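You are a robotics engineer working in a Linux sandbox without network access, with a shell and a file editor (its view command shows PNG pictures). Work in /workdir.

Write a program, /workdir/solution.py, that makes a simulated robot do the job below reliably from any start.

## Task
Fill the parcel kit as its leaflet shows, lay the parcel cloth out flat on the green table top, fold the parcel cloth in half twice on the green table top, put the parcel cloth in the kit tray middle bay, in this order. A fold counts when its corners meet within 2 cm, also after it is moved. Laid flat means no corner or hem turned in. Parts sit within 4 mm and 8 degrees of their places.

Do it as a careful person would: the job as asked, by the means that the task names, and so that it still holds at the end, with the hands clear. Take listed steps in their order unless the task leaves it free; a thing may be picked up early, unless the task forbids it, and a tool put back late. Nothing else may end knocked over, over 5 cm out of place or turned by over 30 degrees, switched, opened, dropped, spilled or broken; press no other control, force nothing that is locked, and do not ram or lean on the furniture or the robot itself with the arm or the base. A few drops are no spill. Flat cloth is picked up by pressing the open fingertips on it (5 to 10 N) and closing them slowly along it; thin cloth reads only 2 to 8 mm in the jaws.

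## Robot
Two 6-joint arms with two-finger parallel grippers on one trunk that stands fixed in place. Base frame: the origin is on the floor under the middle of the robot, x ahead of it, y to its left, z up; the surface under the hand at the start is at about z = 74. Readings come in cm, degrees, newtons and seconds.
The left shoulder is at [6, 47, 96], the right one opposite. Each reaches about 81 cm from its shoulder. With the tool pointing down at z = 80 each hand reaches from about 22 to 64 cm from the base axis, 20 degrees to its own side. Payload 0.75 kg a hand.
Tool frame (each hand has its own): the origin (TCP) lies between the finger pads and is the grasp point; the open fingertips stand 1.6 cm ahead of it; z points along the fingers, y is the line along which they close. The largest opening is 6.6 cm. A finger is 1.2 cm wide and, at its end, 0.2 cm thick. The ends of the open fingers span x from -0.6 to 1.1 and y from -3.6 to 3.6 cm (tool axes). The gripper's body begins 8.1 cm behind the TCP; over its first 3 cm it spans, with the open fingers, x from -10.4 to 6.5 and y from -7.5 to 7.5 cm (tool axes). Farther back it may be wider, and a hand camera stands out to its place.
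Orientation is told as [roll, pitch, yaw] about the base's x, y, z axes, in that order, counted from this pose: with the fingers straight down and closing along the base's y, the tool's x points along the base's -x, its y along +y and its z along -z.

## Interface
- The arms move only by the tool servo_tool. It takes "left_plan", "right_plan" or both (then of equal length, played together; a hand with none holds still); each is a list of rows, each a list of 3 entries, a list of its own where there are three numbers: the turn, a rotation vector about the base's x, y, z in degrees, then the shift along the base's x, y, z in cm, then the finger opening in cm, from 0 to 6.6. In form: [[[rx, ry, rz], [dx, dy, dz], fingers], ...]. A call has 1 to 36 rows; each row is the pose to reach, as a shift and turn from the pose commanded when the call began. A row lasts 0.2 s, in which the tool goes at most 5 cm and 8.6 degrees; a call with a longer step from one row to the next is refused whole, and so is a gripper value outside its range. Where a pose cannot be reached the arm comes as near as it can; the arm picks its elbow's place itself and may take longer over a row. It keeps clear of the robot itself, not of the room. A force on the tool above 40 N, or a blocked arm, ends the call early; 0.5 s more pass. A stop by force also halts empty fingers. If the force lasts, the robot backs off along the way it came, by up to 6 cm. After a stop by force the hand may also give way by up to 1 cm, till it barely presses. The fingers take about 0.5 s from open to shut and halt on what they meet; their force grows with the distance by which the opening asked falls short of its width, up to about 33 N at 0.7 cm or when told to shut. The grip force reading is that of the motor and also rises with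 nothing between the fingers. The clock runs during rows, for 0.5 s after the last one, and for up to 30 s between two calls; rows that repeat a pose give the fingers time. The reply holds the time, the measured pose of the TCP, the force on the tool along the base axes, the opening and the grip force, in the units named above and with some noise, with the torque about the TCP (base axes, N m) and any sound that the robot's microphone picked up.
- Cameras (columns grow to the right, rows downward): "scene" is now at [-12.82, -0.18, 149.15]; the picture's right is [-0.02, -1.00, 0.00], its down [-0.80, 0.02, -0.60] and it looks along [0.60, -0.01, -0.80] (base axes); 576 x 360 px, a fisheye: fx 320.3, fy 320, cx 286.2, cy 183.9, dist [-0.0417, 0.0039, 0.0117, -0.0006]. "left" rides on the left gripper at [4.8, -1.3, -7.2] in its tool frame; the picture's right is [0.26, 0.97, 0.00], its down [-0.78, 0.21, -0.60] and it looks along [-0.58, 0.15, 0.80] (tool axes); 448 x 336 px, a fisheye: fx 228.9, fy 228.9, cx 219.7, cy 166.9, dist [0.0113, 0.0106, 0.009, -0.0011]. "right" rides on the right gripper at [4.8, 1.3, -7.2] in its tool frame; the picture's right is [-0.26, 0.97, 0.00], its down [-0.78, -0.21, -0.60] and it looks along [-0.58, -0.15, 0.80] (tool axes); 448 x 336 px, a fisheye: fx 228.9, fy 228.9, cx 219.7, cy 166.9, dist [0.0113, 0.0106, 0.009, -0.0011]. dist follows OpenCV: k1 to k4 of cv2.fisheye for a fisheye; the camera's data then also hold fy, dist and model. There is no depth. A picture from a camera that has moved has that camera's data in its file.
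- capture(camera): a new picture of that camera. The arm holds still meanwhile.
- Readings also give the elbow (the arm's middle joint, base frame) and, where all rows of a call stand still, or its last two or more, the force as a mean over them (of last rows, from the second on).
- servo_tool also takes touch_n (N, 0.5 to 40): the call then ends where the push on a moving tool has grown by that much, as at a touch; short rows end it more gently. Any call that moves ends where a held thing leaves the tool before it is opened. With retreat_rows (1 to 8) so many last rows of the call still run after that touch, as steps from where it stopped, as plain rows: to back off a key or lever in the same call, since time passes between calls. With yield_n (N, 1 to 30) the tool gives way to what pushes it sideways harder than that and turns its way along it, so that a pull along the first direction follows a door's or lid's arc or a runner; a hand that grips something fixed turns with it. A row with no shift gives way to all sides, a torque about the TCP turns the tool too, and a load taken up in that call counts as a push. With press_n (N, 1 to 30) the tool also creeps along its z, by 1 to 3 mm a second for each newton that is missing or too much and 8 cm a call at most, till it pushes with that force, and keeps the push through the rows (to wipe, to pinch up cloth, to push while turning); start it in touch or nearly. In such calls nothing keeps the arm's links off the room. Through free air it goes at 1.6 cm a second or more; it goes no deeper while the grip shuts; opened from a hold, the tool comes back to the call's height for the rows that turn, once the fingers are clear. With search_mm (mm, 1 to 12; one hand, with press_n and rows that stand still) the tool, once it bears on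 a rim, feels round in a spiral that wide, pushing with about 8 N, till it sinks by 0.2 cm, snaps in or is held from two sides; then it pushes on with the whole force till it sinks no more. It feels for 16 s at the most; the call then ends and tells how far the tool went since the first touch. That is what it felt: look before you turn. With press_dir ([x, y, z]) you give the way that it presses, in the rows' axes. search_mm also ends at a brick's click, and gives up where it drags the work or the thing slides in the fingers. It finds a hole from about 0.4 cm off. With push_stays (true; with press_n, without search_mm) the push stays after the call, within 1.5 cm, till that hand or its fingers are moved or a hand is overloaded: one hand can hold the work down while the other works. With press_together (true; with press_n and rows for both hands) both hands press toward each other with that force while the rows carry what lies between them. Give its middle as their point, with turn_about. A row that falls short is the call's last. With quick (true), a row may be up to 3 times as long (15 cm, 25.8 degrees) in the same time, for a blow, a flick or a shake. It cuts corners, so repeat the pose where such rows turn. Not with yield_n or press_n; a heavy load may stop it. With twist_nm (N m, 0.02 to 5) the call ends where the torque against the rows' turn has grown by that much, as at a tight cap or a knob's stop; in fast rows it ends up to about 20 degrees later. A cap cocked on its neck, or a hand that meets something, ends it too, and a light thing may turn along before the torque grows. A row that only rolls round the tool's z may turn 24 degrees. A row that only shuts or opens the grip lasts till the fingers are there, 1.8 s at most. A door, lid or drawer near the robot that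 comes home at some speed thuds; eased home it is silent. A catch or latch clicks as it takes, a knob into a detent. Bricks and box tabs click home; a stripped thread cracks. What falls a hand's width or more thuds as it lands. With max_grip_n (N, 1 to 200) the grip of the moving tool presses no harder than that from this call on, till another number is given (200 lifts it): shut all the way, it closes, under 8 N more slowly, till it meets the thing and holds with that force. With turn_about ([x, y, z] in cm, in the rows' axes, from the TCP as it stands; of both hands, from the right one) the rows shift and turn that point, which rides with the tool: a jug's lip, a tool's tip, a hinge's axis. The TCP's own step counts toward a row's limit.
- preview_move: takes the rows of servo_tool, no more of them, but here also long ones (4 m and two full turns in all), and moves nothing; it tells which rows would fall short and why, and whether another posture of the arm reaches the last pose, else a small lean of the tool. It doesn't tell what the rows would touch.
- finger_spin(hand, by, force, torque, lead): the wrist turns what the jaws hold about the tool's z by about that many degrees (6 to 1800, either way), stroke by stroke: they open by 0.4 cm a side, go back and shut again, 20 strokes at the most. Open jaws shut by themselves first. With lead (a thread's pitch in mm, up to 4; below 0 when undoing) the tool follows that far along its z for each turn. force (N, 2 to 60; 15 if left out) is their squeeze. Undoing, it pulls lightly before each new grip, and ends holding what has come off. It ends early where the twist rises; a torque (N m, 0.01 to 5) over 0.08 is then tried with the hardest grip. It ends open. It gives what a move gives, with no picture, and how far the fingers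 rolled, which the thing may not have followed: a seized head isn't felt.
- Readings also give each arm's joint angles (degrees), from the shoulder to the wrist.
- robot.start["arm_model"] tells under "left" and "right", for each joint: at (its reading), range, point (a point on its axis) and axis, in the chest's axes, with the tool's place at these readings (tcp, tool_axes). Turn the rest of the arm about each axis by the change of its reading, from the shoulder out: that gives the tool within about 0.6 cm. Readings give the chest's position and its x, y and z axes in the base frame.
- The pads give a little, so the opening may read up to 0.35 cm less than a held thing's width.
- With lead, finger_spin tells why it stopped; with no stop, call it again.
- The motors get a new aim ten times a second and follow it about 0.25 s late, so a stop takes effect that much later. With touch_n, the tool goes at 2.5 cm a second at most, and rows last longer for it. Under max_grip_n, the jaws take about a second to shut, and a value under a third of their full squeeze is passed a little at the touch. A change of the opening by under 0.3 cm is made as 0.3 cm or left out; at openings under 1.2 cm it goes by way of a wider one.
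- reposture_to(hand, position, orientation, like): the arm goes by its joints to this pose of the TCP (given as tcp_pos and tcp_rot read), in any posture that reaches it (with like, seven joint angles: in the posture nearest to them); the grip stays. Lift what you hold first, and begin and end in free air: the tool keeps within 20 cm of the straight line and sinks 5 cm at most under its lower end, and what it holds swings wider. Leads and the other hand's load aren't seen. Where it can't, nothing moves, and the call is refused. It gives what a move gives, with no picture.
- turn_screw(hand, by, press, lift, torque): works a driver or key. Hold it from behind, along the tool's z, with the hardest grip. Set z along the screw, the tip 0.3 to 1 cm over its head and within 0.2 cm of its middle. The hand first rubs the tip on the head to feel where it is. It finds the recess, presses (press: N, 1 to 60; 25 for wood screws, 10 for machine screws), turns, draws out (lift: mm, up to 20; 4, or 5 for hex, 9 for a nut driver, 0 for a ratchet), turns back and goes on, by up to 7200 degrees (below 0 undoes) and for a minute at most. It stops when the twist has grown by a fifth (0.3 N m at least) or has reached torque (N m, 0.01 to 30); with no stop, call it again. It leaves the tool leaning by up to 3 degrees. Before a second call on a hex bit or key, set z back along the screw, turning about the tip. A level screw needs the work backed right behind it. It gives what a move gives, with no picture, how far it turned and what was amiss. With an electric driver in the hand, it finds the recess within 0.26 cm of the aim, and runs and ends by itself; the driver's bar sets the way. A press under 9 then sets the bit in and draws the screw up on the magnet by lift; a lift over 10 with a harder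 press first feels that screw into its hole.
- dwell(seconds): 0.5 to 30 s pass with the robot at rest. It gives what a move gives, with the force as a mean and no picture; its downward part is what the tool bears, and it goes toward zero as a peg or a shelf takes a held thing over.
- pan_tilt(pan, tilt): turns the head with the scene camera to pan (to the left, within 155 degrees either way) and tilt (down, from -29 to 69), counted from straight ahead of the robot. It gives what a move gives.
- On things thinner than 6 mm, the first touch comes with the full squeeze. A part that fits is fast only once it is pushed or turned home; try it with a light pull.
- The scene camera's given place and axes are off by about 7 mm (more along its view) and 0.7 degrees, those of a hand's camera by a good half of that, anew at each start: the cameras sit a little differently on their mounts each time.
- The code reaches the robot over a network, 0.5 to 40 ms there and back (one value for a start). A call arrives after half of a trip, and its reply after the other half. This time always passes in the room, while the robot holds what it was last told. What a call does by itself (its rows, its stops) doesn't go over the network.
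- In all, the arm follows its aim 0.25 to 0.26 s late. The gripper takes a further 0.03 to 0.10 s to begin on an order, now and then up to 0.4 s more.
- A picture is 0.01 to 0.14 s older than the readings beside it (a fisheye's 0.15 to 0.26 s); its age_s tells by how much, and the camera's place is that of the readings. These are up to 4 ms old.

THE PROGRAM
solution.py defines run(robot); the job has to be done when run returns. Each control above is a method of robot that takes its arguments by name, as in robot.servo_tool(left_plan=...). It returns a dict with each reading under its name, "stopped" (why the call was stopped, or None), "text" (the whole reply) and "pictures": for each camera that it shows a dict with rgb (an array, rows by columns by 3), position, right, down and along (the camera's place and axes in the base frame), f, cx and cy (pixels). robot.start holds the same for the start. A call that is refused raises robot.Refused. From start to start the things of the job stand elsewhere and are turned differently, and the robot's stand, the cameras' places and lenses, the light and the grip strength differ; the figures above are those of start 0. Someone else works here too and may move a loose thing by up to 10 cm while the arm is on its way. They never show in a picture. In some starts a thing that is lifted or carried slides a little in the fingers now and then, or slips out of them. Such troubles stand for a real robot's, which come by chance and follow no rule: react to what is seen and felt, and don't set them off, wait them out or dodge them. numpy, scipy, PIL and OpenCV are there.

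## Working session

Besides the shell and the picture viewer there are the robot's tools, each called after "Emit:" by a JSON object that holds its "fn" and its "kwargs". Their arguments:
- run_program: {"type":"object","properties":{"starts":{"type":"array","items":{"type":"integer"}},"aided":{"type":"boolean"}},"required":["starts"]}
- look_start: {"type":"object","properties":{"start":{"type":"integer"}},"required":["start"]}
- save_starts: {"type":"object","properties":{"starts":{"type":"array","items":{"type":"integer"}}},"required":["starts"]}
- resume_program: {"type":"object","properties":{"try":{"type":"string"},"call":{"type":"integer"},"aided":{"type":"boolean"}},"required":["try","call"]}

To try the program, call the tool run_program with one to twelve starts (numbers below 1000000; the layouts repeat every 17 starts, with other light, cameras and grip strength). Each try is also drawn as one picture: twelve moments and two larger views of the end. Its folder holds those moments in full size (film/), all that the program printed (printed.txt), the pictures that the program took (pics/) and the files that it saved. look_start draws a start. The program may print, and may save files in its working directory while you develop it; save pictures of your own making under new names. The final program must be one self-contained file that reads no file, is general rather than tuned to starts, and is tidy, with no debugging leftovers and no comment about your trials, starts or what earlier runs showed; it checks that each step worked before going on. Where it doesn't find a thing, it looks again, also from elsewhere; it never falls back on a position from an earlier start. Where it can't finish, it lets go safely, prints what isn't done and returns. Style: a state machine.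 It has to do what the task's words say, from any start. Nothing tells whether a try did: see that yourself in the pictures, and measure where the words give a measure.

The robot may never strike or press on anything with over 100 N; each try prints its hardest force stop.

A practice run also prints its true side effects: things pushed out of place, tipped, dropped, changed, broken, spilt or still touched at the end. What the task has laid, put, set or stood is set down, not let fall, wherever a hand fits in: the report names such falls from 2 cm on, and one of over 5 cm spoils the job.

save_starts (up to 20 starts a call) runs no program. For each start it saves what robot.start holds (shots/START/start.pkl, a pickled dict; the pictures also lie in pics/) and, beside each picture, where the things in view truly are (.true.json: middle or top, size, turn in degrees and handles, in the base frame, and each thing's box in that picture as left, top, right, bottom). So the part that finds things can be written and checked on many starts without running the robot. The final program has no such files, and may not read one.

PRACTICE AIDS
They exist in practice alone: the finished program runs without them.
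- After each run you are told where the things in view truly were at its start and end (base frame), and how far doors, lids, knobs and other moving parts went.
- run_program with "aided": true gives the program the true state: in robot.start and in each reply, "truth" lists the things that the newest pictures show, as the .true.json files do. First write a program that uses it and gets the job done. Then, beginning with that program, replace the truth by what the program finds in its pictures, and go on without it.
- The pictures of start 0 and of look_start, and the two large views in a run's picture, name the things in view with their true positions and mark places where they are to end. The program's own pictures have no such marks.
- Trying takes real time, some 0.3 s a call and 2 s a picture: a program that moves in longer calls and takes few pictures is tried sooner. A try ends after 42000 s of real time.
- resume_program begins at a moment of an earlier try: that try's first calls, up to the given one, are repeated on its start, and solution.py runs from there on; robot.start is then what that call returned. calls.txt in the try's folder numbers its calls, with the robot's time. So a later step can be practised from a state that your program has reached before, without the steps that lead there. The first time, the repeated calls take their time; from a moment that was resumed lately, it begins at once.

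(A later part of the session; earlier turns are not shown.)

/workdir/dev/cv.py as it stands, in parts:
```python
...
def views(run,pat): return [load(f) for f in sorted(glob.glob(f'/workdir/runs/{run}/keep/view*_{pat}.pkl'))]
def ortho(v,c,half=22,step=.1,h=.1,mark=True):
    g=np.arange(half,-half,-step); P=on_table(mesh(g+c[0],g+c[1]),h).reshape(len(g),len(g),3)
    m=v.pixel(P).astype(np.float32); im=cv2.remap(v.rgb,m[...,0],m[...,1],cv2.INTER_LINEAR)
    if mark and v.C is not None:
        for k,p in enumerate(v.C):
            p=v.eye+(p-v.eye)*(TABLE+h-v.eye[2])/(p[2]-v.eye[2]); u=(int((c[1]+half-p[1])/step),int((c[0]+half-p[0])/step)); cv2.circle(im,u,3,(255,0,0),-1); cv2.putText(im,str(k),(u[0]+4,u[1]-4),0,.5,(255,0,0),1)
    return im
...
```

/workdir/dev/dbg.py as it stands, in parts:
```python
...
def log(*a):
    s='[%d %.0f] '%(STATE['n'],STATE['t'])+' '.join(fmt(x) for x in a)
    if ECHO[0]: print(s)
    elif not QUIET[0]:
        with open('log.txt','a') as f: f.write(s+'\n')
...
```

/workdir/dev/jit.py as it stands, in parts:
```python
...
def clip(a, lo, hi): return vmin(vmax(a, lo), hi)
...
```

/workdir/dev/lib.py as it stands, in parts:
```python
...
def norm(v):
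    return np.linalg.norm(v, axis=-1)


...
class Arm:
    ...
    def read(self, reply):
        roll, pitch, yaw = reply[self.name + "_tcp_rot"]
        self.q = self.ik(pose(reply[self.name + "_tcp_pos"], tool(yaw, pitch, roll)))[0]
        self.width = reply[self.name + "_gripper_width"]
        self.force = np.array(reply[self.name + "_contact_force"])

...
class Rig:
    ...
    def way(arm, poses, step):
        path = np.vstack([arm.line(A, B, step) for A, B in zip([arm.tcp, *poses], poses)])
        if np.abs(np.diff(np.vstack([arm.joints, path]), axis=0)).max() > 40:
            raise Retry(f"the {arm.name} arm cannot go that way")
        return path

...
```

```bash
cd /workdir; cat dev/dbg.py; cat dev/cv.py | head -60; ls runs/021_start76/dbg | head -80 | tr '\n' ' '; ls runs/021_start76/keep | tr '\n' ' '
```

```text
import numpy as np, pickle, cv2, time, os
from PIL import Image
np.set_printoptions(suppress=True,linewidth=220,precision=2)
QUIET=[False]; ECHO=[False]; STATE={'t':0,'n':0}
def fmt(a):
    if isinstance(a,np.ndarray) and a.shape==(4,4):
        return 'P(%.2f %.2f %.2f|x %.1f|z %.3f %.3f %.3f)'%(*a[:3,3],np.degrees(np.arctan2(a[1,0],a[0,0])),*a[:3,2])
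    if isinstance(a,(float,np.floating)): return '%.2f'%a
    if isinstance(a,(list,tuple)): return '('+' '.join(fmt(x) for x in a)+')'
    return str(a)
def log(*a):
    s='[%d %.0f] '%(STATE['n'],STATE['t'])+' '.join(fmt(x) for x in a)
    if ECHO[0]: print(s)
    elif not QUIET[0]:
        with open('log.txt','a') as f: f.write(s+'\n')
def keep(name,obj):
    if ECHO[0] or QUIET[0]: return
    os.makedirs('keep',exist_ok=True)
    pickle.dump(obj,open('keep/%s.pkl'%name,'wb'))
def overlay(view,items=(),z=1):
    im=view.rgb.copy(); im[view.hidden>0]=im[view.hidden>0]//2+np.uint8([0,0,50])
    im=cv2.resize(im,None,fx=z,fy=z,interpolation=cv2.INTER_CUBIC)
    for k,it in enumerate(items):
        P=it[0].edges(it[1],view.eye)[0] if isinstance(it,tuple) else np.reshape(it,(-1,3))
        for u in (view.pixel(P)+.5)*z-.5: cv2.circle(im,(int(round(u[0])),int(round(u[1]))),1 if isinstance(it,tuple) else 2,[(0,255,255),(255,255,0),(255,0,255)][k%3],-1)
    return im
def snap(name,view,items=()):
    if ECHO[0] or QUIET[0]: return
    os.makedirs('dbg',exist_ok=True)
    im=view if isinstance(view,np.ndarray) else overlay(view,items,2)
    Image.fromarray(im).save('dbg/%04d_%s.jpg'%(STATE['n'],name.replace(' ','_')),quality=90)
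def truth(thing):
    """the true entry nearest to a thing's supposed middle, as text"""
    try:
        T=thing.T;m=thing.middle if hasattr(thing.shape,'length') else T[:3,3]-T[:3,2]*thing.shape.half[2]
        t=min((t for t in STATE['truth'] if t['name']==thing.shape.name),key=lambda t:np.linalg.norm(t['centre']-m))
        return 'mine-true %s true %s yaw %s tilt %s'%((m-t['centre']).round(2),t['centre'],t.get('yaw'),t.get('tilt'))
    except Exception as e: return ''
def _shared(G): return {k:v for k,v in G.items() if k in ('TRAY','BLACK','PINK','REEL','BOTTLE','CANDLE','WAX','SEAL','LEAFLET')}
def checkpoint(job,state,G):
    if ECHO[0] or QUIET[0]: return
    ids={id(v):k for k,v in _shared(G).items()};ids[id(job.rig.robot)]='robot'
    class P(pickle.Pickler):
        def persistent_id(s,o):
            if isinstance(o,type) and G.get(o.__name__) is o: return 'class '+o.__name__
            return ids.get(id(o))
        def reducer_override(s,o):
            if type(o).__name__=='View': return (object.__new__,(type(o),),dict(o.__dict__,maps=None))
            return NotImplemented
    os.makedirs('keep',exist_ok=True)
    P(open('keep/ck%04d.pkl'%STATE['n'],'wb'),2).dump((job,state,dict(STATE)))
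def restore(path,robot,G):
    class U(pickle.Unpickler):
        def persistent_load(s,k): return robot if k=='robot' else G[k[6:]] if k.startswith('class ') else G[k]
    job,state,st=U(open(path,'rb')).load();STATE.update(st)
    import glob; fs=glob.glob(os.path.dirname(path)+'/view*.pkl')
    if fs: BIAS[0]=pickle.load(open(sorted(fs)[-1],'rb'))['bias']
    return job,state
def resumed(robot,G):
    """(job,state) if this run is a resume; dev/resume.json maps 'time' of the moment to a checkpoint"""
    import glob,json
    if robot.start.get('time',0)<1: return None
    best=None
    for d in open('/workdir/dev/resume.txt').read().split():
        for l in open(f'/workdir/runs/{d}/log.txt'):
            if ' CHECKPOINT ' in l:
                w=l.split();k=w.index('CHECKPOINT');miss=abs(float(w[k+2])-robot.start['left_tcp_pos'][0])+abs(float(w[k+3])-robot.start['right_tcp_pos'][1])+abs(float(w[k+4])-robot.start['time'])/20
                if best is None or miss<=best[0]: best=(miss,f'/workdir/runs/{d}/keep/ck%04d.pkl'%int(w[k+1]))
    job,state=restore(best[1],robot,G);log('resumed',best)
    return job,state
def mark(job,state,G):
    log('STATE',state,'CHECKPOINT',STATE['n'],job.rig.left.fk(job.rig.left.q)[0,3],job.rig.right.fk(job.rig.right.q)[1,3],float(STATE['t']))
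    checkpoint(job,state,G)
# ---- cloth
V={}; BIAS=[np.eye(4)]
def tc():
    return next((t for t in STATE.get('truth') or [] if t['name']=='parcel cloth'),None)
def own():
    t=tc(); return None if not t or 'own_corners' not in t else np.array(t['own_corners'])@BIAS[0][:3,:3].T+BIAS[0][:3,3]
def view(c,v,name='v'):
    if ECHO[0] or QUIET[0]: return
    name+='-'+(v.arm.name if v.arm else 'scene'); snap(name,v.rgb)
    if V.get('keep'): keep('view%04d_%s'%(STATE['n'],name),dict(rgb=v.rgb,lens=v.lens,frame=v.frame,hidden=v.hidden,reference=v.reference,arm=v.arm and v.arm.name,truth=STATE.get('truth') or [],tcps=[b.tcp for b in c.rig.arms],bias=BIAS[0],tray=c.rig.things[0].T,leaflet=c.rig.things[3].T))
def status(name):
    C=own()
    if C is not None:
        D=np.linalg.norm(C[:,None]-C,axis=-1)
        log('TRUE',name,C.round(2).tolist(),'open',tc()['lies_open'],'top',tc()['top_z'],'d01 %.1f d32 %.1f d03 %.1f d12 %.1f max %.1f'%(D[0,1],D[3,2],D[0,3],D[1,2],D.max()))
def shots(c,name):
    if not V.get('shots'): return
    for a in [a for a in c.rig.arms if a.tcp[0,3]>18 and abs(a.tcp[1,3])<56][:2]+[None]*(name!='pinched'): view(c,c.rig.picture(a),name)
    status(name); log('widths',[a.width for a in c.rig.arms],[a.tcp[:3,3] for a in c.rig.arms])
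def crease(c,across):
    C=own()
    if C is None: return ''
    out=[]
    for a,b in (c.rig.arms,c.rig.arms[::-1]):
        p,q=[x.tcp[:3,:3]@(.25,0,1.6)+x.tcp[:3,3] for x in (a,b)]; d=(C-p)@across; near=np.linalg.norm(C-p,axis=1)<np.linalg.norm(C-q,axis=1)
        out.append(d[near].round(2).tolist())
    return 'true offsets %s'%out
def outline(c,vs):
    status('look')
    if ECHO[0] or QUIET[0]: return
    o=c.outline; m=o.middle; H=27; st=H/195; g=np.arange(H,-H,-st)[:390]; P=np.stack(np.meshgrid(g+m[0],g+m[1],[74.15],indexing='ij'),-1)[:,:,0]; acc=0;w=0
    for v in vs:
        k=v.sees(P)*(1/np.linalg.norm(P-v.eye,axis=-1))**8; u=v.pixel(P).astype(np.float32); acc=acc+k[...,None]*cv2.remap(v.rgb,u[...,0],u[...,1],cv2.INTER_LINEAR); w=w+k
    im=np.ascontiguousarray(np.uint8(acc/(w[...,None]+1e-40))); U=lambda p:(int(round((m[1]+H-p[1])/st)),int(round((m[0]+H-p[0])/st)))
    for p,s in zip(o.rim,o.sure): cv2.circle(im,U(p),0,(0,0,255) if s else (255,0,255))
    for k,p in enumerate(own() if own() is not None else []): cv2.circle(im,U(p),2,(255,0,0),-1); cv2.putText(im,str(k),U(p-(2,0,0)),0,.4,(255,0,0),1)
    for k in o.corners()[:6]:
        a=np.radians(k.inward); cv2.line(im,U(k.point),U(k.point+2.3*np.array([np.cos(a),np.sin(a),0])),(0,255,255),1); cv2.putText(im,'%d'%(100*k.score),U(k.point+(1,0,0)),0,.45,(255,255,0),1)
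    cv2.putText(im,'%.0f %.0f'%tuple(m[:2]),(300,385),0,.45,(255,255,255),1); snap('top',im)
def behind(corner,folds,share):
    """the true verdict, where there is one"""
    C=own()
    if C is None or not V.get('true behind'): return share
    near=C[np.argsort(np.linalg.norm(C[:,:2]-corner[:2],axis=1))[:2*folds]]
    low=near[:,2].min()<75.6; log('true behind',low,near[:,2]); return float(low)
def quick(c,name,arm=None,corner=None):
    "perhaps one hand picture, and the true tips"
    if not V.get('quick'): return
    if arm: view(c,c.rig.picture(arm),name)
    C=own(); nm=np.linalg.norm
    if C is None: return
    D=nm(C[:,None]-C,axis=-1); H=nm(C[:,None,:2]-C[:,:2],axis=-1); P=np.array([.25,0,1.6])
    near=[(a.name[0],k,t.round(1).tolist()) for a in c.rig.arms for k in range(4) for t in [a.tcp[:3,:3].T@(C[k]-a.tcp[:3,3])-P] if nm(t)<8 and a.width<3]
    log('XP',name,'spread %.1f (3d %.1f)'%(H.max(),D.max()),'rel',(C-np.r_[C[:,:2].mean(0),74]).round(1).tolist(),'mean',C.mean(0)[:2],*(['corner',corner[:2]] if corner is not None else []),*(['tool',near,[a.width for a in c.rig.arms]] if near else []))
    return H.max()
# helpers to look at kept cloth views offline
import sys,glob,pickle; sys.path.insert(0,'/workdir/dev')
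import dbg; dbg.ECHO[0]=True
from lib import *
from cam import mont
def load(f):
    d=pickle.load(open(f,'rb')); v=View.__new__(View); v.__dict__.update(rgb=d['rgb'],lens=d['lens'],frame=d['frame'],hidden=d['hidden'],reference=d['reference'],maps=None,floor=0.0); v.d=d
    t=next((t for t in d['truth'] if t['name']=='parcel cloth'),None); v.C=apply(d['bias'],np.array(t['own_corners'])) if t else None; v.name=f.split('/')[-3][-9:]+' '+f.split('/')[-1][4:-4]; return v
def views(run,pat): return [load(f) for f in sorted(glob.glob(f'/workdir/runs/{run}/keep/view*_{pat}.pkl'))]
def ortho(v,c,half=22,step=.1,h=.1,mark=True):
    g=np.arange(half,-half,-step); P=on_table(mesh(g+c[0],g+c[1]),h).reshape(len(g),len(g),3)
    m=v.pixel(P).astype(np.float32); im=cv2.remap(v.rgb,m[...,0],m[...,1],cv2.INTER_LINEAR)
    if mark and v.C is not None:
        for k,p in enumerate(v.C):
            p=v.eye+(p-v.eye)*(TABLE+h-v.eye[2])/(p[2]-v.eye[2]); u=(int((c[1]+half-p[1])/step),int((c[0]+half-p[0])/step)); cv2.circle(im,u,3,(255,0,0),-1); cv2.putText(im,str(k),(u[0]+4,u[1]-4),0,.5,(255,0,0),1)
    return im
def masked(vs,leaf):
    for v in vs:
        for p in LEAFLET.pieces(): v.hide(apply(leaf,p),2)
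        for p in TRAY.pieces(): v.hide(apply(v.d['tray'],p),2)
    return vs
def show(o,vs,c,H=27,marks=()):
    st=H/195; g=np.arange(H,-H,-st); P=on_table(mesh(g+c[0],g+c[1]),.15).reshape(len(g),len(g),3); acc=0;w=0
    for v in vs:
        k=v.sees(P)*(1/norm(P-v.eye))**8; acc=acc+k[...,None]*ortho(v,c,H,st,.15,False); w=w+k
    im=np.ascontiguousarray(np.uint8(acc/(w[...,None]+1e-40))[:390,:390]); U=lambda p:(int(round((c[1]+H-p[1])/st)),int(round((c[0]+H-p[0])/st)))
    for p,s in zip(o.rim,o.sure): cv2.circle(im,U(p),0,(0,0,255) if s else (255,0,255))
    if getattr(vs[0],'C',None) is not None:
        for p in vs[0].C: cv2.circle(im,U(p),3,(255,0,0),-1)
    for k in o.corners()[:6]:
        cv2.line(im,U(k.point),U(k.point+2.3*turn(2,k.inward)[:,0]),(0,255,255),1); cv2.putText(im,'%d'%(100*k.score),U(k.point+(1,0,0)),0,.45,(255,255,0),1)
    for p in marks: cv2.drawMarker(im,U(p),(255,255,255),0,8)
    return im
0004_scene.jpg 0038_spot.jpg 0042_inspect.jpg 0044_inspect.jpg 0047_pass.jpg 0054_inspect.jpg 0057_host.jpg 0057_inspect.jpg 0063_inspect.jpg 0069_shows.jpg 0072_shows.jpg 0074_shows.jpg 0076_recover.jpg 0078_spot.jpg 0082_inspect.jpg 0083_inspect.jpg 0085_host.jpg 0085_inspect.jpg 0091_inspect.jpg 0093_host.jpg 0093_inspect.jpg 0099_inspect.jpg 0105_shows.jpg 0108_spot.jpg 0112_inspect.jpg 0114_inspect.jpg 0117_pass.jpg 0123_inspect.jpg 0126_host.jpg 0126_inspect.jpg 0131_inspect.jpg 0137_shows.jpg 0139_spot.jpg 0143_inspect.jpg 0145_host.jpg 0145_inspect.jpg 0154_shows.jpg 0156_spot.jpg 0160_inspect.jpg 0162_host.jpg 0162_inspect.jpg 0174_shows.jpg 0176_spot.jpg 0180_inspect.jpg 0182_host.jpg 0182_inspect.jpg 0191_shows.jpg 0193_spot.jpg 0197_inspect.jpg 0199_host.jpg 0199_inspect.jpg 0208_shows.jpg 0210_spot.jpg 0214_inspect.jpg 0216_host.jpg 0216_inspect.jpg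 0227_shows.jpg 0229_spot.jpg 0233_inspect.jpg 0236_host.jpg 0236_inspect.jpg 0248_shows.jpg 0250_spot.jpg 0254_inspect.jpg 0256_inspect.jpg 0262_spot.jpg 0266_inspect.jpg 0268_host.jpg 0268_inspect.jpg 0280_shows.jpg 0282_spot.jpg 0286_inspect.jpg 0288_inspect.jpg 0294_spot.jpg 0298_inspect.jpg 0300_host.jpg 0300_inspect.jpg 0312_shows.jpg 0314_spot.jpg 0318_inspect.jpg ck0000.pkl ck0003.pkl ck0035.pkl ck0042.pkl ck0053.pkl ck0069.pkl ck0076.pkl ck0082.pkl ck0105.pkl ck0112.pkl ck0122.pkl ck0137.pkl ck0143.pkl ck0154.pkl ck0160.pkl ck0174.pkl ck0180.pkl ck0191.pkl ck0197.pkl ck0208.pkl ck0214.pkl ck0227.pkl ck0233.pkl ck0248.pkl ck0254.pkl ck0260.pkl ck0266.pkl ck0280.pkl ck0286.pkl ck0292.pkl ck0298.pkl ck0312.pkl ck0318.pkl ck0328.pkl ck0335.pkl ck0364.pkl ck0374.pkl ck0380.pkl ck0390.pkl ck0404.pkl ck0408.pkl ck0441.pkl ck0446.pkl ck0469.pkl ck0471.pkl inspect0042.pkl inspect0044.pkl inspect0054.pkl inspect0057.pkl inspect0063.pkl inspect0082.pkl inspect0083.pkl inspect0085.pkl inspect0091.pkl inspect0093.pkl inspect0099.pkl inspect0112.pkl inspect0114.pkl inspect0123.pkl inspect0126.pkl inspect0131.pkl inspect0143.pkl inspect0145.pkl inspect0160.pkl inspect0162.pkl inspect0180.pkl inspect0182.pkl inspect0197.pkl inspect0199.pkl inspect0214.pkl inspect0216.pkl inspect0233.pkl inspect0236.pkl inspect0254.pkl inspect0256.pkl inspect0266.pkl inspect0268.pkl inspect0286.pkl inspect0288.pkl inspect0298.pkl inspect0300.pkl inspect0318.pkl inspect0320.pkl view0331_v-scene.pkl view0333_v-left.pkl view0334_v-right.pkl view0335_v-scene.pkl view0338_v-left.pkl view0339_v-right.pkl view0366_v-left.pkl view0367_v-right.pkl view0368_v-scene.pkl view0370_v-left.pkl view0371_v-scene.pkl view0373_v-left.pkl view0374_v-scene.pkl view0382_v-left.pkl view0383_v-right.pkl view0384_v-scene.pkl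 view0386_v-left.pkl view0387_v-scene.pkl view0389_v-left.pkl view0390_v-scene.pkl view0392_v-left.pkl view0393_v-right.pkl view0406_v-left.pkl view0407_v-right.pkl view0408_v-scene.pkl view0412_v-left.pkl view0413_v-right.pkl view0429_taken-left.pkl view0431_v-left.pkl view0435_folded-left.pkl view0444_v-left.pkl view0445_v-right.pkl view0446_v-scene.pkl view0449_v-right.pkl view0457_v-right.pkl view0459_s-hanging-right.pkl view0461_s-landed-right.pkl view0464_s-opened-right.pkl view0469_s-patted-right.pkl view0471_check-right.pkl 
```

```bash
cd /workdir/dev; cat > t41.py <<'E'
from cv import *
import re
ims=[]
for s in (76,75,82,84,86,78):
    run='021_start%d'%s
    L=open(f'/workdir/runs/{run}/log.txt').read()
    m=re.findall(r'STATE fold CHECKPOINT (\d+)',L)
    if not m: continue
    n=int(m[0])
    vs=[v for v in views(run,'v-*') if n<int(v.name.split()[1][:4])<n+8 and v.d['arm']][:2]
    for v in vs:
        a=v.d['tcps'][0 if v.d['arm']=='left' else 1]; c=a[:3,3]
        im=ortho(v,c,9,.05,.1,True).astype(np.float32).mean(-1)
        b=cv2.GaussianBlur(im,(0,0),2); d=b-cv2.GaussianBlur(im,(0,0),30)
        ims.append(np.uint8(np.clip(128+d*14,0,255)))
print(len(ims))
g=np.vstack([np.hstack(ims[i:i+4]) for i in (0,4)])
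cv2.imwrite('/workdir/pics/a.png',g)
E
python3 t41.py
```

```text
12
```

View /workdir/pics/a.png

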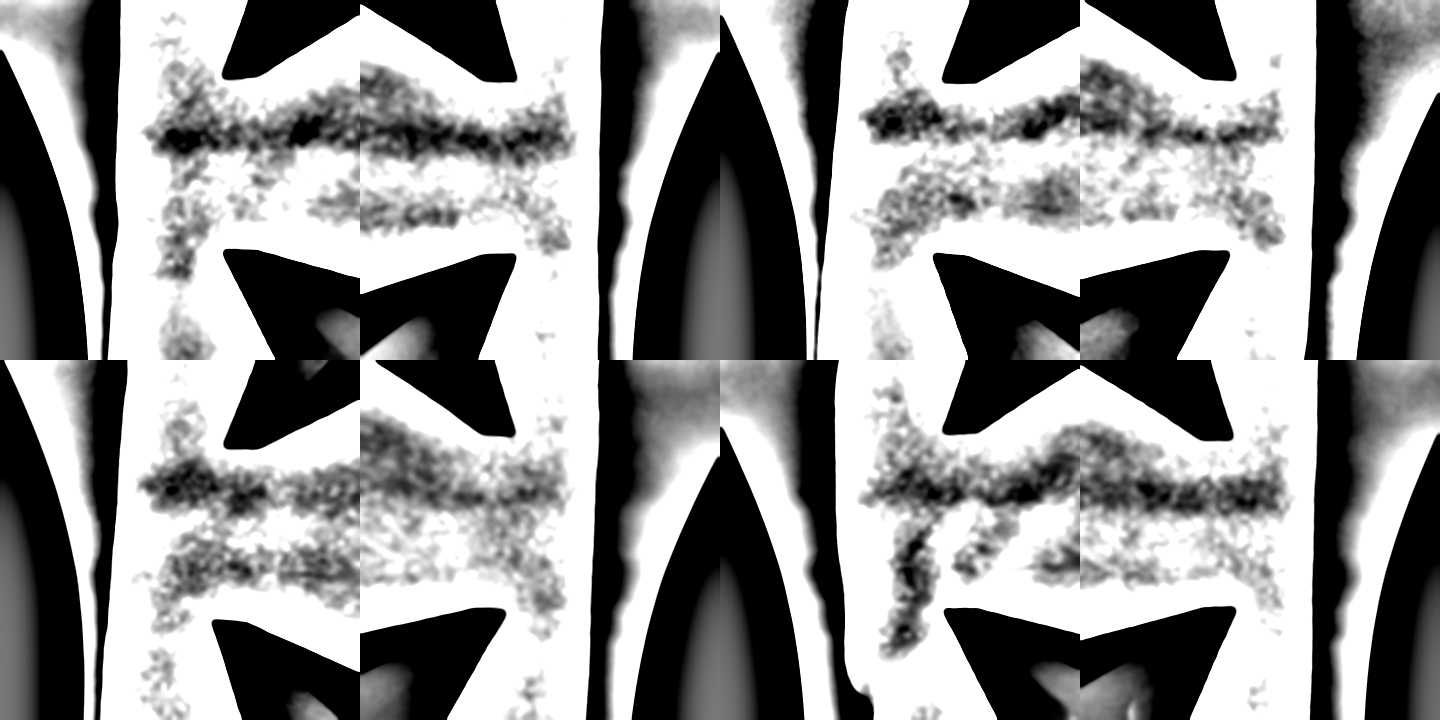

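```bash
cd /workdir/dev; cat > t41.py <<'E'
from cv import *
import re
ims=[]
for s in (76,75,82):
    run='021_start%d'%s
    L=open(f'/workdir/runs/{run}/log.txt').read()
    n=int(re.findall(r'STATE fold CHECKPOINT (\d+)',L)[0])
    al=[v for v in views(run,'v-*') if v.d['arm']]
    vs=[v for v in al if int(v.name.split()[1][:4])<=n][-2:]+[v for v in al if int(v.name.split()[1][:4])>n][:1]
    for v in vs:
        c=v.C.mean(0)
        rgb=ortho(v,c,23,.1,.1,False).astype(np.float32); im=rgb.mean(-1)
        m=np.float32(cv2.erode(np.uint8((rgb.min(-1)>0.75*rgb.max(-1))&(im>0.6*np.median(im[180:280,180:280]))),np.ones((5,5))))
        b=cv2.GaussianBlur(im*m,(0,0),1.5)/(cv2.GaussianBlur(m,(0,0),1.5)+1e-6); d=b-cv2.GaussianBlur(im*m,(0,0),30)/(cv2.GaussianBlur(m,(0,0),30)+1e-6)
        ims.append(np.uint8(np.clip(128+d*10,0,255)*m)[50:410])
g=np.vstack([np.hstack(ims[i:i+3]) for i in (0,3,6)])
cv2.imwrite('/workdir/pics/a.png',g)
E
python3 t41.py
```

```text
(no output)
```

View /workdir/pics/a.png

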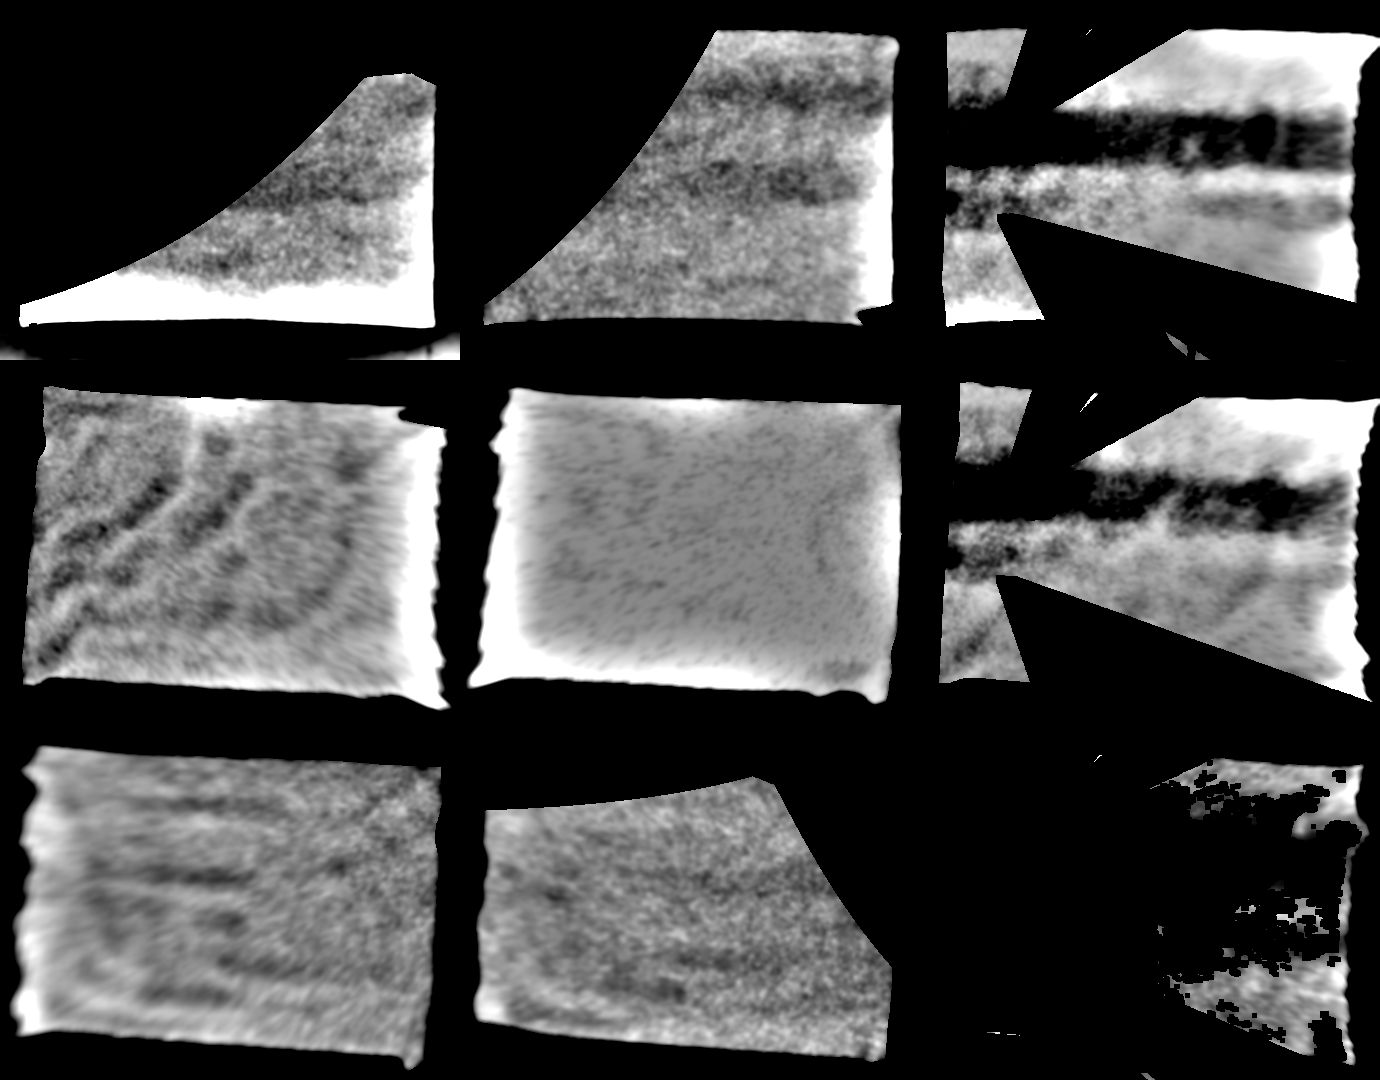

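```bash
cd /workdir/dev; cat > t42.py <<'E'
from cv import *
ims=[]
for run,pat,k in (('021_start76','folded-left',0),('021_start75','folded-left',0),('021_start76','taken-left',0),('021_start82','folded-left',0),('021_start75','s-opened-right',0),('021_start75','s-hanging-right',0)):
    v=views(run,pat)[k]
    im=cv2.resize(v.rgb[90:300,90:370],None,fx=1.8,fy=1.8,interpolation=cv2.INTER_CUBIC); ims.append(im)
g=np.vstack([np.hstack(ims[i:i+3]) for i in (0,3)])
cv2.imwrite('/workdir/pics/a.png',g[...,::-1])
E
python3 t42.py; cd ..; grep -h -A14 "STATE fold CHECK" runs/021_start75/log.txt | cut -c1-260 | head -30
```

```text
[610 1280] STATE fold CHECKPOINT 610 49.80 -17.24 1279.60
[610 1280] fold way ((36.60 -11.00) (38.60 30.00)) [28.5 13.5] 1.64
[613 1285] gone 0.00
[613 1285] TRUE before fold ((24.26 31.37 74.50) (53.53 29.07 74.10) (51.43 -11.31 74.60) (22.44 -9.72 74.90)) open 0.98 top 74.90 d01 29.4 d32 29.0 d03 41.1 d12 40.4 max 50.6
[616 1290] pressed (([ 0.07 -0.09  0.23] [-1.5  0.4 11.9] 0.28 -4.09) ([-0.02  0.   -0.1 ] [-0.5 -0.7 10. ] -0.01 -0.19))
[617 1299] stroked (([0.19 0.04 0.23] [-2.1  1.1  9.9] 0.82) ([-0.36  0.13 -0.15] [-1.5 -2.7 10.9] 1.03))
[618 1300] lifted 0 ((left 5.50 0.81) (right 5.50 1.02))
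[623 1314] did fold min 113.72
[623 1314] STATE inspect CHECKPOINT 623 43.24 -3.66 1314.20
[627 1318] TRUE look ((28.89 34.72 74.80) (27.89 34.63 74.20) (27.47 -6.77 74.20) (28.77 -6.48 75.70)) open 0.52 top 75.80 d01 1.2 d32 2.0 d03 41.2 d12 41.4 max 41.5
[627 1318] shape [15.23 41.55 15.22 41.43] area 1.04 1.05 depths -0.24 0.32 tips (0.42 0.31 0.13 0.43) sure 1.00
[627 1318] did inspect min 113.96
[627 1318] STATE fold over CHECKPOINT 627 26.92 -3.93 1317.50
[627 1318] fold over way ((27.30 -6.70) (42.60 -6.80)) 5.00 3.55 (P(29.20 -2.81 75.96|x 179.1|z 0.407 0.017 -0.913) P(41.04 -2.85 75.69|x 179.8|z -0.070 0.021 -0.997))
[627 1318] route: tight -1.82 [15.66 -1.55] P(26.76 31.21 99.74|x 150.3|z 0.228 -0.134 -0.964) P(25.72 -0.69 85.27|x 179.1|z 0.407 0.017 -0.913)
```

View /workdir/pics/a.png

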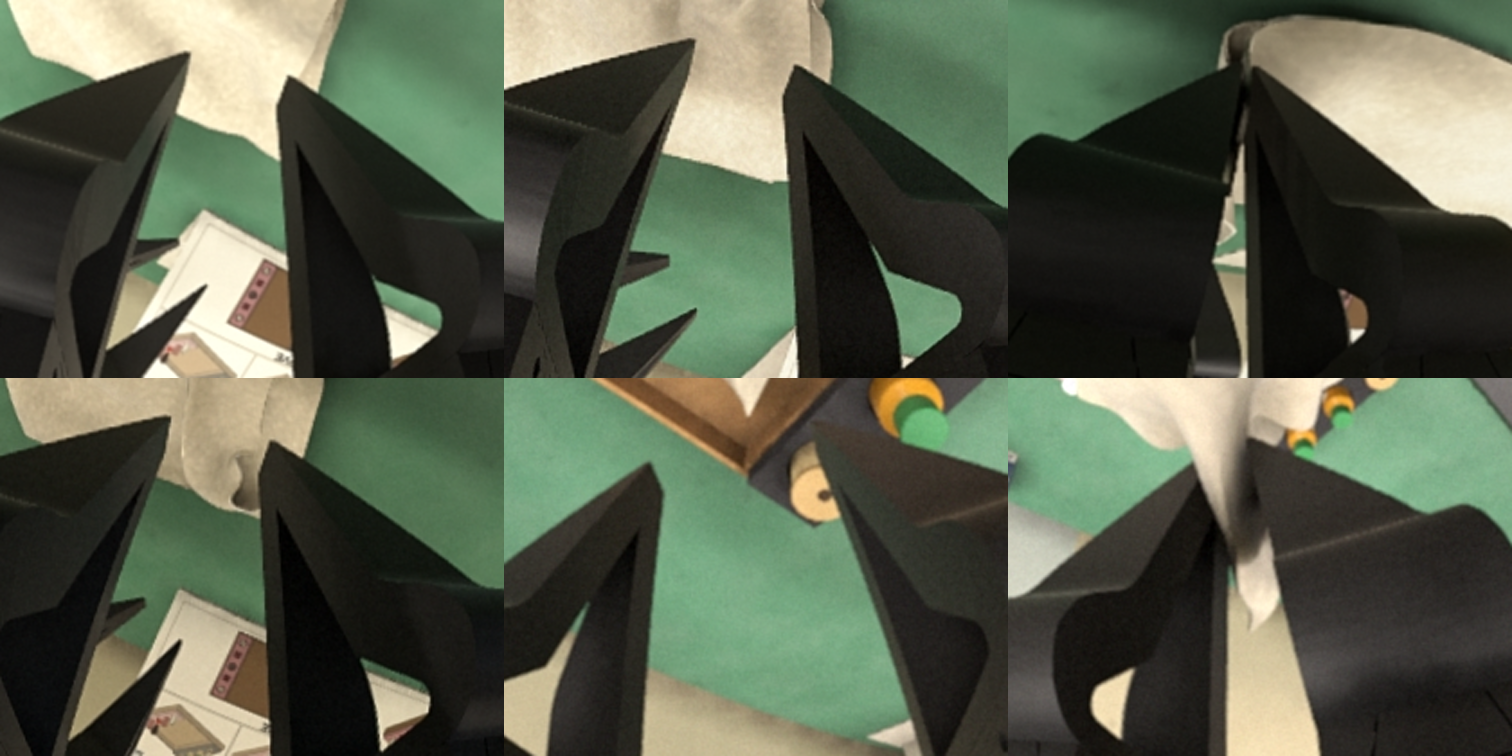

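```bash
cd /workdir/dev; cat > t43.py <<'E'
import re,glob,numpy as np
np.set_printoptions(suppress=True,precision=1,linewidth=200)
def C(l): return np.array([float(x) for x in re.findall(r'-?\d+\.\d+',l.split('TRUE')[1].split('open')[0])][:12]).reshape(4,3)
for f in sorted(glob.glob('/workdir/runs/0[12][1346789]_start*/log.txt')):
    L=open(f).read().split('\n')
    for i,l in enumerate(L):
        if 'TRUE before fold' in l:
            B=C(l); w=[x for x in L[i:i+25] if ' lifted ' in x]; a=next((x for x in L[i+1:i+60] if 'TRUE look' in x),None); way=next((x for x in L[i::-1] if 'fold way' in x),'')
            pr=[x for x in L[i:i+4] if 'pressed' in x]
            if not a or not w or np.linalg.norm(B[0]-B[1])<20: continue
            A=C(a); out=[]
            for p,q in ((0,1),(3,2)):
                if B[p,0]>B[q,0]: p,q=q,p
                out.append((B[p,1],A[q,0]-A[p,0],A[p,1]-A[q,1],A[p,2]-A[q,2],(B[p]+B[q])[0]/2,np.linalg.norm(B[p]-B[q])))
            out.sort(reverse=True)
            e=[float(x) for x in re.findall(r'-?\d+\.\d+',way.split('fold way')[1])][:4] if way else []
            if len(e)==4 and e[1]<e[3]: e=e[2:]+e[:2]
            ws=re.findall(r'(left|right) (\d\.\d+) (\d\.\d+)',' '.join(w[:2]))
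            h=re.findall(r'\] (-?\d+\.\d+) (-?\d+\.\d+)\)',pr[0]) if pr else ''
            print(f.split('/')[-2],' | '.join('top+%.1f side %.1f dz %.1f mid err %.1f len %.1f'%(o[1],o[2],o[3],(e[2*k]-o[4]) if e else 0,o[5]) for k,o in enumerate(out)),[(x[0][0],x[1],x[2]) for x in ws],h)
E
python3 t43.py | cut -c1-260
```

```text
016_start51 top+0.1 side 0.3 dz -1.1 mid err 14.8 len 27.9 | top+-2.1 side -2.8 dz -2.6 mid err 14.7 len 29.4 [('l', '4.40', '0.22'), ('r', '4.40', '0.22')] [('0.05', '-0.35'), ('0.11', '-0.45')]
017_start68 top+-0.7 side 1.5 dz 1.1 mid err -0.3 len 29.2 | top+1.5 side 1.1 dz 0.2 mid err 0.4 len 29.3 [('l', '5.50', '0.88'), ('r', '5.50', '0.24')] 
017_start69 top+3.6 side -0.5 dz 1.3 mid err 0.1 len 24.2 | top+5.1 side -0.0 dz -0.2 mid err 2.6 len 29.2 [('l', '5.50', '0.94'), ('r', '5.50', '0.86')] 
017_start71 top+-1.0 side 0.7 dz -0.3 mid err -0.2 len 29.1 | top+-0.0 side 1.4 dz 0.2 mid err -0.2 len 27.4 [('l', '5.50', '0.22'), ('r', '5.50', '0.22')] 
017_start72 top+-0.6 side 2.5 dz 1.1 mid err 0.5 len 27.0 | top+6.0 side 2.6 dz -0.1 mid err 0.2 len 29.1 [('l', '5.50', '0.31'), ('r', '5.50', '0.24')] 
021_start75 top+-1.0 side 0.1 dz 0.6 mid err -0.3 len 29.4 | top+-1.3 side 0.3 dz 1.5 mid err -0.3 len 29.0 [('l', '5.50', '0.81'), ('r', '5.50', '1.02'), ('l', '4.60', '0.38'), ('r', '4.60', '0.26')] [('0.28', '-4.09'), ('-0.01', '-0.19')]
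021_start76 top+2.7 side 5.4 dz 0.7 mid err 0.1 len 29.1 | top+1.2 side 1.0 dz -0.4 mid err 0.1 len 29.0 [('l', '5.50', '0.42'), ('r', '5.50', '0.25'), ('l', '4.60', '0.23'), ('r', '4.60', '0.29')] [('0.19', '-4.08'), ('-0.22', '-0.23')]
021_start78 top+-2.6 side 0.4 dz 0.7 mid err -0.5 len 29.1 | top+-0.8 side 0.7 dz 0.1 mid err -0.6 len 28.5 [('l', '5.50', '0.27'), ('r', '5.50', '0.91'), ('l', '4.60', '1.10'), ('r', '4.60', '0.38')] [('-0.08', '-3.93'), ('0.18', '-0.27')]
021_start80 top+-1.4 side 0.9 dz -1.2 mid err -0.4 len 29.3 | top+-1.2 side 0.9 dz 0.2 mid err -0.6 len 28.4 [('l', '5.50', '0.22'), ('r', '5.50', '0.89'), ('l', '4.60', '0.86'), ('r', '4.60', '0.24')] [('0.22', '-3.97'), ('-0.02', '-0.06')]
021_start82 top+-2.1 side -0.3 dz 0.4 mid err -0.0 len 29.1 | top+-1.5 side 1.9 dz -0.3 mid err -0.1 len 29.6 [('l', '5.50', '0.23'), ('r', '5.50', '0.90'), ('l', '4.60', '0.30'), ('r', '4.60', '0.27')] [('-0.06', '-4.14'), ('0.10', '-0.01')]
021_start84 top+-2.4 side -0.7 dz 0.1 mid err 0.3 len 28.7 | top+4.2 side 1.6 dz -0.7 mid err 0.4 len 29.4 [('l', '5.50', '0.23'), ('r', '5.50', '0.21'), ('l', '4.60', '0.21'), ('r', '4.60', '0.29')] [('0.12', '-4.05'), ('-0.04', '0.19')]
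021_start86 top+2.8 side 1.1 dz 0.0 mid err 0.4 len 29.4 | top+3.1 side 0.8 dz -0.1 mid err 0.3 len 28.7 [('l', '5.50', '0.24'), ('r', '5.50', '0.24'), ('l', '4.60', '0.22'), ('r', '4.60', '0.22')] [('0.50', '-4.07'), ('0.05', '-0.08')]
```

```bash
cd /workdir; for s in 76 84 86 82; do grep -h -A12 "TRUE before fold" runs/021_start$s/log.txt | grep -E "TRUE|shape|stroked|pressed" | cut -c1-230 | head -5; grep -h "fold way" runs/021_start$s/log.txt | head -2; done
```

```text
[393 721] TRUE before fold ((21.32 29.80 74.40) (50.42 29.85 74.10) (50.33 -11.35 74.10) (21.33 -11.11 74.10)) open 0.98 top 74.70 d01 29.1 d32 29.0 d03 40.9 d12 41.2 max 50.3
[396 726] pressed (([0.05 0.02 0.13] [ 0.6 -1.3  7.2] 0.19 -4.08) ([0.03 0.06 0.14] [ 1.4  0.9 10. ] -0.22 -0.23))
[398 732] stroked (([-0.15 -0.16  0.13] [-0.1  0.   4.4] 0.42) ([-0.02  0.14  0.12] [1.8 2.6 1.9] 0.61))
[408 750] TRUE look ((29.47 34.10 74.80) (32.20 28.67 74.10) (30.86 -8.32 74.90) (29.67 -7.31 74.50)) open 0.50 top 75.80 d01 6.1 d32 1.6 d03 41.4 d12 37.0 max 42.4
[408 750] shape [14.73 41.21 15.7  43.28] area 1.04 1.06 depths -1.07 3.52 tips (1.43 0.68 1.10 3.89) sure 1.00
[390 717] fold way ((35.90 -11.10) (36.00 30.00)) [28.5 13.5] 1.48
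[482 981] TRUE before fold ((23.96 26.76 74.10) (52.46 29.83 74.10) (53.22 -11.67 74.10) (23.82 -10.84 74.10)) open 0.96 top 75.40 d01 28.7 d32 29.4 d03 37.6 d12 41.5 max 49.7
[485 986] pressed (([ 0.04 -0.02  0.1 ] [ 0.3  0.2 13.8] 0.12 -4.05) ([ 0.02 -0.    0.08] [-1.5 -3.6 10.4] -0.04 0.19))
[486 996] stroked (([-0.04 -0.07  0.11] [-1.1  1.2 10.9] 0.46) ([0.13 0.12 0.06] [-0.5  0.1 11.8] 0.44))
[496 1015] TRUE look ((31.16 33.05 74.20) (28.76 33.75 74.10) (31.72 -7.85 74.80) (27.53 -6.25 74.10)) open 0.51 top 77.20 d01 2.5 d32 4.5 d03 39.5 d12 41.7 max 41.7
[496 1015] shape [16.57 41.3  14.18 42.73] area 1.03 1.07 depths -0.17 1.76 tips (2.06 1.17 1.17 1.12) sure 1.00
[479 977] fold way ((38.90 -11.40) (38.50 29.30)) [28.5 13.5] 0.62
[435 879] TRUE before fold ((51.25 -10.95 74.10) (22.63 -9.02 74.10) (23.84 31.49 74.10) (53.25 30.37 74.30)) open 0.97 top 75.00 d01 28.7 d32 29.4 d03 41.4 d12 40.5 max 50.5
[438 884] pressed (([ 0.17 -0.    0.21] [ 2.7  0.6 13.1] 0.50 -4.07) ([0.07 0.08 0.18] [-3.2 -4.4 12. ] 0.05 -0.08))
[440 891] stroked (([ 0.03 -0.27  0.22] [-0.2  0.5  7.8] 0.24) ([-0.01  0.25  0.18] [1.7 0.3 1.4] 0.24))
[450 910] TRUE look ((31.71 -7.13 74.20) (28.60 -6.36 74.10) (29.61 34.95 74.10) (32.42 33.87 74.10)) open 0.52 top 76.50 d01 3.2 d32 3.0 d03 41.0 d12 41.3 max 42.1
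[450 910] shape [16.52 41.06 15.26 42.3 ] area 1.09 1.10 depths -1.16 0.74 tips (1.58 1.45 0.87 1.08) sure 1.00
[432 875] fold way ((37.20 -10.10) (38.90 30.90)) [28.5 13.5] 1.22
[438 866] TRUE before fold ((24.84 30.87 74.10) (53.85 29.31 74.10) (51.65 -11.50 74.30) (22.14 -9.84 74.10)) open 0.98 top 74.90 d01 29.0 d32 29.6 d03 40.8 d12 40.9 max 50.4
[441 871] pressed (([-0.05 -0.03  0.12] [-1.4  1.3 12.6] -0.06 -4.14) ([-0.08 -0.03 -0.02] [ 3.5  2.1 11.4] 0.10 -0.01))
[442 883] stroked (([-0.  -0.2  0.1] [-0.5  1.1 12.6] 0.23) ([-0.03 -0.15 -0.  ] [-1.3 -0.8  9.3] 0.92))
[452 901] TRUE look ((30.52 34.80 74.50) (28.42 35.09 74.10) (27.62 -6.21 74.60) (29.11 -4.31 74.30)) open 0.50 top 76.20 d01 2.2 d32 2.4 d03 39.1 d12 41.3 max 41.3
[452 901] shape [15.06 41.52 14.56 41.3 ] area 1.00 1.02 depths -0.41 0.59 tips (0.24 0.26 1.00 0.41) sure 1.00
[435 862] fold way ((36.80 -11.00) (39.30 29.90)) [28.5 13.5] 1.55
```

```bash
cd /workdir; grep -n "def fold" -A62 src_015/h_cloth.py | cut -c1-170 | head -90; for d in runs/015_start*; do echo $d; grep -E "STATE fold|TRUE look" $d/log.txt | grep -A1 "STATE fold" | grep TRUE | cut -c1-220 | head -3; done
```

```text
292:    def fold_grabs(self, corners, angles, tail):
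293-        """The grabs that lift these corners, swivel them side by side, lay the tail down and land on it."""
294-        grabs, landings, ways = self.ends(corners, angles), self.ends(tail, angles), self.tail_ways(tail, angles)
295-        across = unit(corners[0] - corners[1])
296-        peek = corners.mean(0) + 4 * np.cross(across, Z) + 7 * Z
297-        shares, swivel = np.array([0, 0.33, 0.66, 1]), wrap(90 - heading(across))
298-        for arm, grab in grabs.items():
299-            top = np.r_[28, tail[:, 1].mean(), ways[arm][0, 2]]
300-            lifts = peek + shares[:, None] * (top - peek) + turn(2, shares * swivel) @ (grab.shut - corners.mean(0))
301-            grab.stops, grab.spins = np.vstack([lifts, ways[arm]]), swivel * np.r_[shares, 1, 1, 1, 1]
302-            grab.landing = landings[arm]
303-        return grabs
304-
305:    def fold_ways(self):
306-        """Ways to fold, each with what speaks against it: the corners to lift, their pinches' angles, the tail's place."""
307-        quad, width = self.outline.quad(), self.SIZES[self.folds][1]
308-        sides = np.roll(quad, -1, 0) - quad
309-        for k in range(4):
310-            tip = self.outline.tip(quad[k], unit(sides[k]), -unit(sides[k - 1]), 5, 1.8)
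311-            quad[k] = quad[k] if tip is None else tip
312-        x = max((np.clip(self.board - 24, 24.3, 25), 27.5)[self.folds], self.finder.front + 3.7)
313-        angles, places = (((45, 22, 0), (5, 8, 2)), ((25, 12, 0), (-1.5, 1, -4)))[self.folds]
314-        angles = dbg.V.get('angles', (angles, angles))[self.folds]  # DBG
315-        for k in range(int(norm(sides[0]) > norm(sides[1])), 4, 2):
316-            corners = quad[[k, k - 3]]
317-            able = [[(rank, angle) for rank, angle in enumerate(angles)
318-                     if self.hands.pinches(arm, self.ends(corners, (angle, angle))[arm])] for arm in self.rig.arms]
319-            for choice in itertools.product(*able, enumerate(places)) if unit(sides[k])[1] < 0.55 else ():
320-                ranks, (left, right, y) = zip(*choice)
321-                yield np.dot(ranks, (2, 2, 1.5)), corners, (left, right), on_table([(x, y + width / 2), (x, y - width / 2)])
322-
323-    def tail_corners(self, guesses, reach):
324-        """The corners of the tail as the head sees them near these guesses; None unless both lie flat."""
325-        now, corners = self.seen(self.picture()), []
326-        for guess, side in zip(guesses, (Y, -Y)):
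327-            rim = on_table(now.rim[norm(now.rim - guess[:2]) < reach])
328-            point = rim[(rim @ (side - X)).argmax()] if len(rim) else guess
329-            tip = now.tip(point, X, -side, 5.5, 1.2)
330-            log('tail', point[:2], tip)  # DBG
331-            if tip is not None and norm(tip - point) < 1.0:
332-                corners.append(tip)
333-        dbg.status('tail')  # DBG
334-        return np.array(corners) if len(corners) == 2 else None
335-
336-    def lay_tail(self, tail, angles):
337-        """Lays the tail of the hanging cloth down until it lies well; gives its corners."""
338-        hands, width = self.hands, self.SIZES[self.folds][1]
339-        for attempt in range(4):
340-            place = tail + 0.7 * attempt * X
341-            plan = hands.onward(self.tail_ways(place, angles))
342-            hands.carry(plan and plan[:1])
343-            self.rig.call("dwell", seconds=0.8)
344-            hands.carry(plan[1:], 1.6)
345-            corners = self.tail_corners(place, 7)
346-            if corners is not None and abs(norm(corners[0] - corners[1]) - width) < 1.5 + 0.5 * attempt:
347-                return corners
348-        raise Retry("the tail of the cloth does not lie down flat")
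349-
350:    def fold(self):
351-        """Lifts one end by its corners, lays the other end down first, and brings the corners onto its corners."""
352-        rig, hands, best = self.rig, self.hands, (np.inf,)
353-        for drawback, *way in sorted(self.fold_ways(), key=lambda way: way[0]):
354-            if best[0] > drawback + 7:
355-                grabs = self.fold_grabs(*way)
356-                cost, plan = hands.plan(grabs)
357-                log('fold way', way[0][:, :2].round(1).tolist(), way[1], way[2].mean(0)[:2], cost)  # DBG
358-                best = min(best, (cost + drawback, plan, grabs, *way), key=lambda entry: entry[0])
359-        if len(best) == 1:
360-            print("the hands do not reach an end of the cloth")
361-            self.folds = 0
362-            return "spread"
363-        _, plan, grabs, corners, angles, tail = best
364-        log('fold plan', angles, [list(p.values()) for p in (plan[0], plan[-1])])  # DBG
365-        across = unit(corners[0] - corners[1])
366-        along, inwards = np.cross(across, Z), (-across, across)
367-        now, poses = self.approach(grabs, plan[0]), dict(plan[0])
368-        for k, arm in enumerate(rig.arms):
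369-            tip = now.tip(corners[k], along, inwards[k], 4, 1.2)
370-            log('hover tip', corners[k][:2], tip)  # DBG
371-            if tip is not None:
372-                poses[arm], corners[k] = shifted(poses[arm], tip - corners[k]), tip
373-        dbg.status('before fold')  # DBG
374-        hands.take(grabs, poses, (0.12, 0.27)[self.folds], 9 + self.folds + min(self.misses, 2))
375-        dbg.shots(self, 'taken')  # DBG
376-        hands.carry(plan[1:2])
377-        k = (corners @ self.stack).argmax() if self.folds else 0
378-        if self.folds and self.left_behind(corners[k], along, inwards[k]):
379-            return self.put_back(grabs, poses)
380-        self.finder.cloth.T = None
381-        hands.carry(plan[2:5], 2.2)
runs/015_start34
[462 866] TRUE look ((34.01 24.72 74.10) (30.53 -3.21 74.30) (26.56 -6.74 76.10) (29.16 18.58 74.10)) open 0.48 top 76.70 d01 28.1 d32 25.5 d03 7.8 d12 5.6 max 32.4
runs/015_start35
runs/015_start36
runs/015_start37
[395 754] TRUE look ((17.56 27.37 74.10) (44.98 29.51 74.10) (47.98 -11.83 74.10) (18.57 -12.24 74.40)) open 0.97 top 75.40 d01 27.5 d32 29.4 d03 39.6 d12 41.4 max 49.6
[414 783] TRUE look ((17.56 27.37 74.10) (44.98 29.51 74.10) (47.98 -11.83 74.10) (18.57 -12.24 74.40)) open 0.97 top 75.40 d01 27.5 d32 29.4 d03 39.6 d12 41.4 max 49.6
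[445 843] TRUE look ((28.62 23.76 75.20) (24.15 -4.19 74.30) (25.63 -6.71 76.20) (29.78 19.35 74.70)) open 0.50 top 76.90 d01 28.3 d32 26.4 d03 4.6 d12 3.5 max 30.6
runs/015_start39
[480 843] TRUE look ((18.74 29.92 74.10) (47.64 29.51 74.10) (47.68 -11.09 74.80) (18.48 -10.88 74.40)) open 0.97 top 75.00 d01 28.9 d32 29.2 d03 40.8 d12 40.6 max 50.2
[500 879] TRUE look ((18.74 29.92 74.10) (47.64 29.51 74.10) (47.68 -11.09 74.80) (18.48 -10.88 74.40)) open 0.97 top 75.00 d01 28.9 d32 29.2 d03 40.8 d12 40.6 max 50.2
[520 915] TRUE look ((18.74 29.92 74.10) (47.64 29.51 74.10) (47.68 -11.09 74.80) (18.48 -10.88 74.40)) open 0.97 top 75.00 d01 28.9 d32 29.2 d03 40.8 d12 40.6 max 50.2
runs/015_start41
runs/015_start42
[440 792] TRUE look ((30.12 21.22 74.30) (25.86 -8.03 74.30) (27.05 -8.14 75.10) (34.41 20.47 74.30)) open 0.47 top 76.80 d01 29.6 d32 29.6 d03 4.4 d12 1.4 max 29.8
[486 862] TRUE look ((29.37 9.33 74.20) (33.67 8.88 74.40) (31.36 8.40 75.20) (32.37 9.49 74.10)) open 0.27 top 77.40 d01 4.3 d32 1.8 d03 3.0 d12 2.5 max 4.3
runs/015_start44
runs/015_start46
runs/015_start47
runs/015_start48
runs/015_start50
[450 836] TRUE look ((29.62 20.15 74.70) (29.73 -9.15 74.30) (30.13 -9.05 75.10) (31.42 18.95 74.50)) open 0.50 top 76.80 d01 29.3 d32 28.0 d03 2.2 d12 0.9 max 29.3
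[492 893] TRUE look ((25.33 5.75 74.40) (34.73 5.95 74.40) (29.83 7.05 74.30) (27.83 2.95 74.10)) open 0.27 top 77.60 d01 9.4 d32 4.6 d03 3.8 d12 5.0 max 9.4
```

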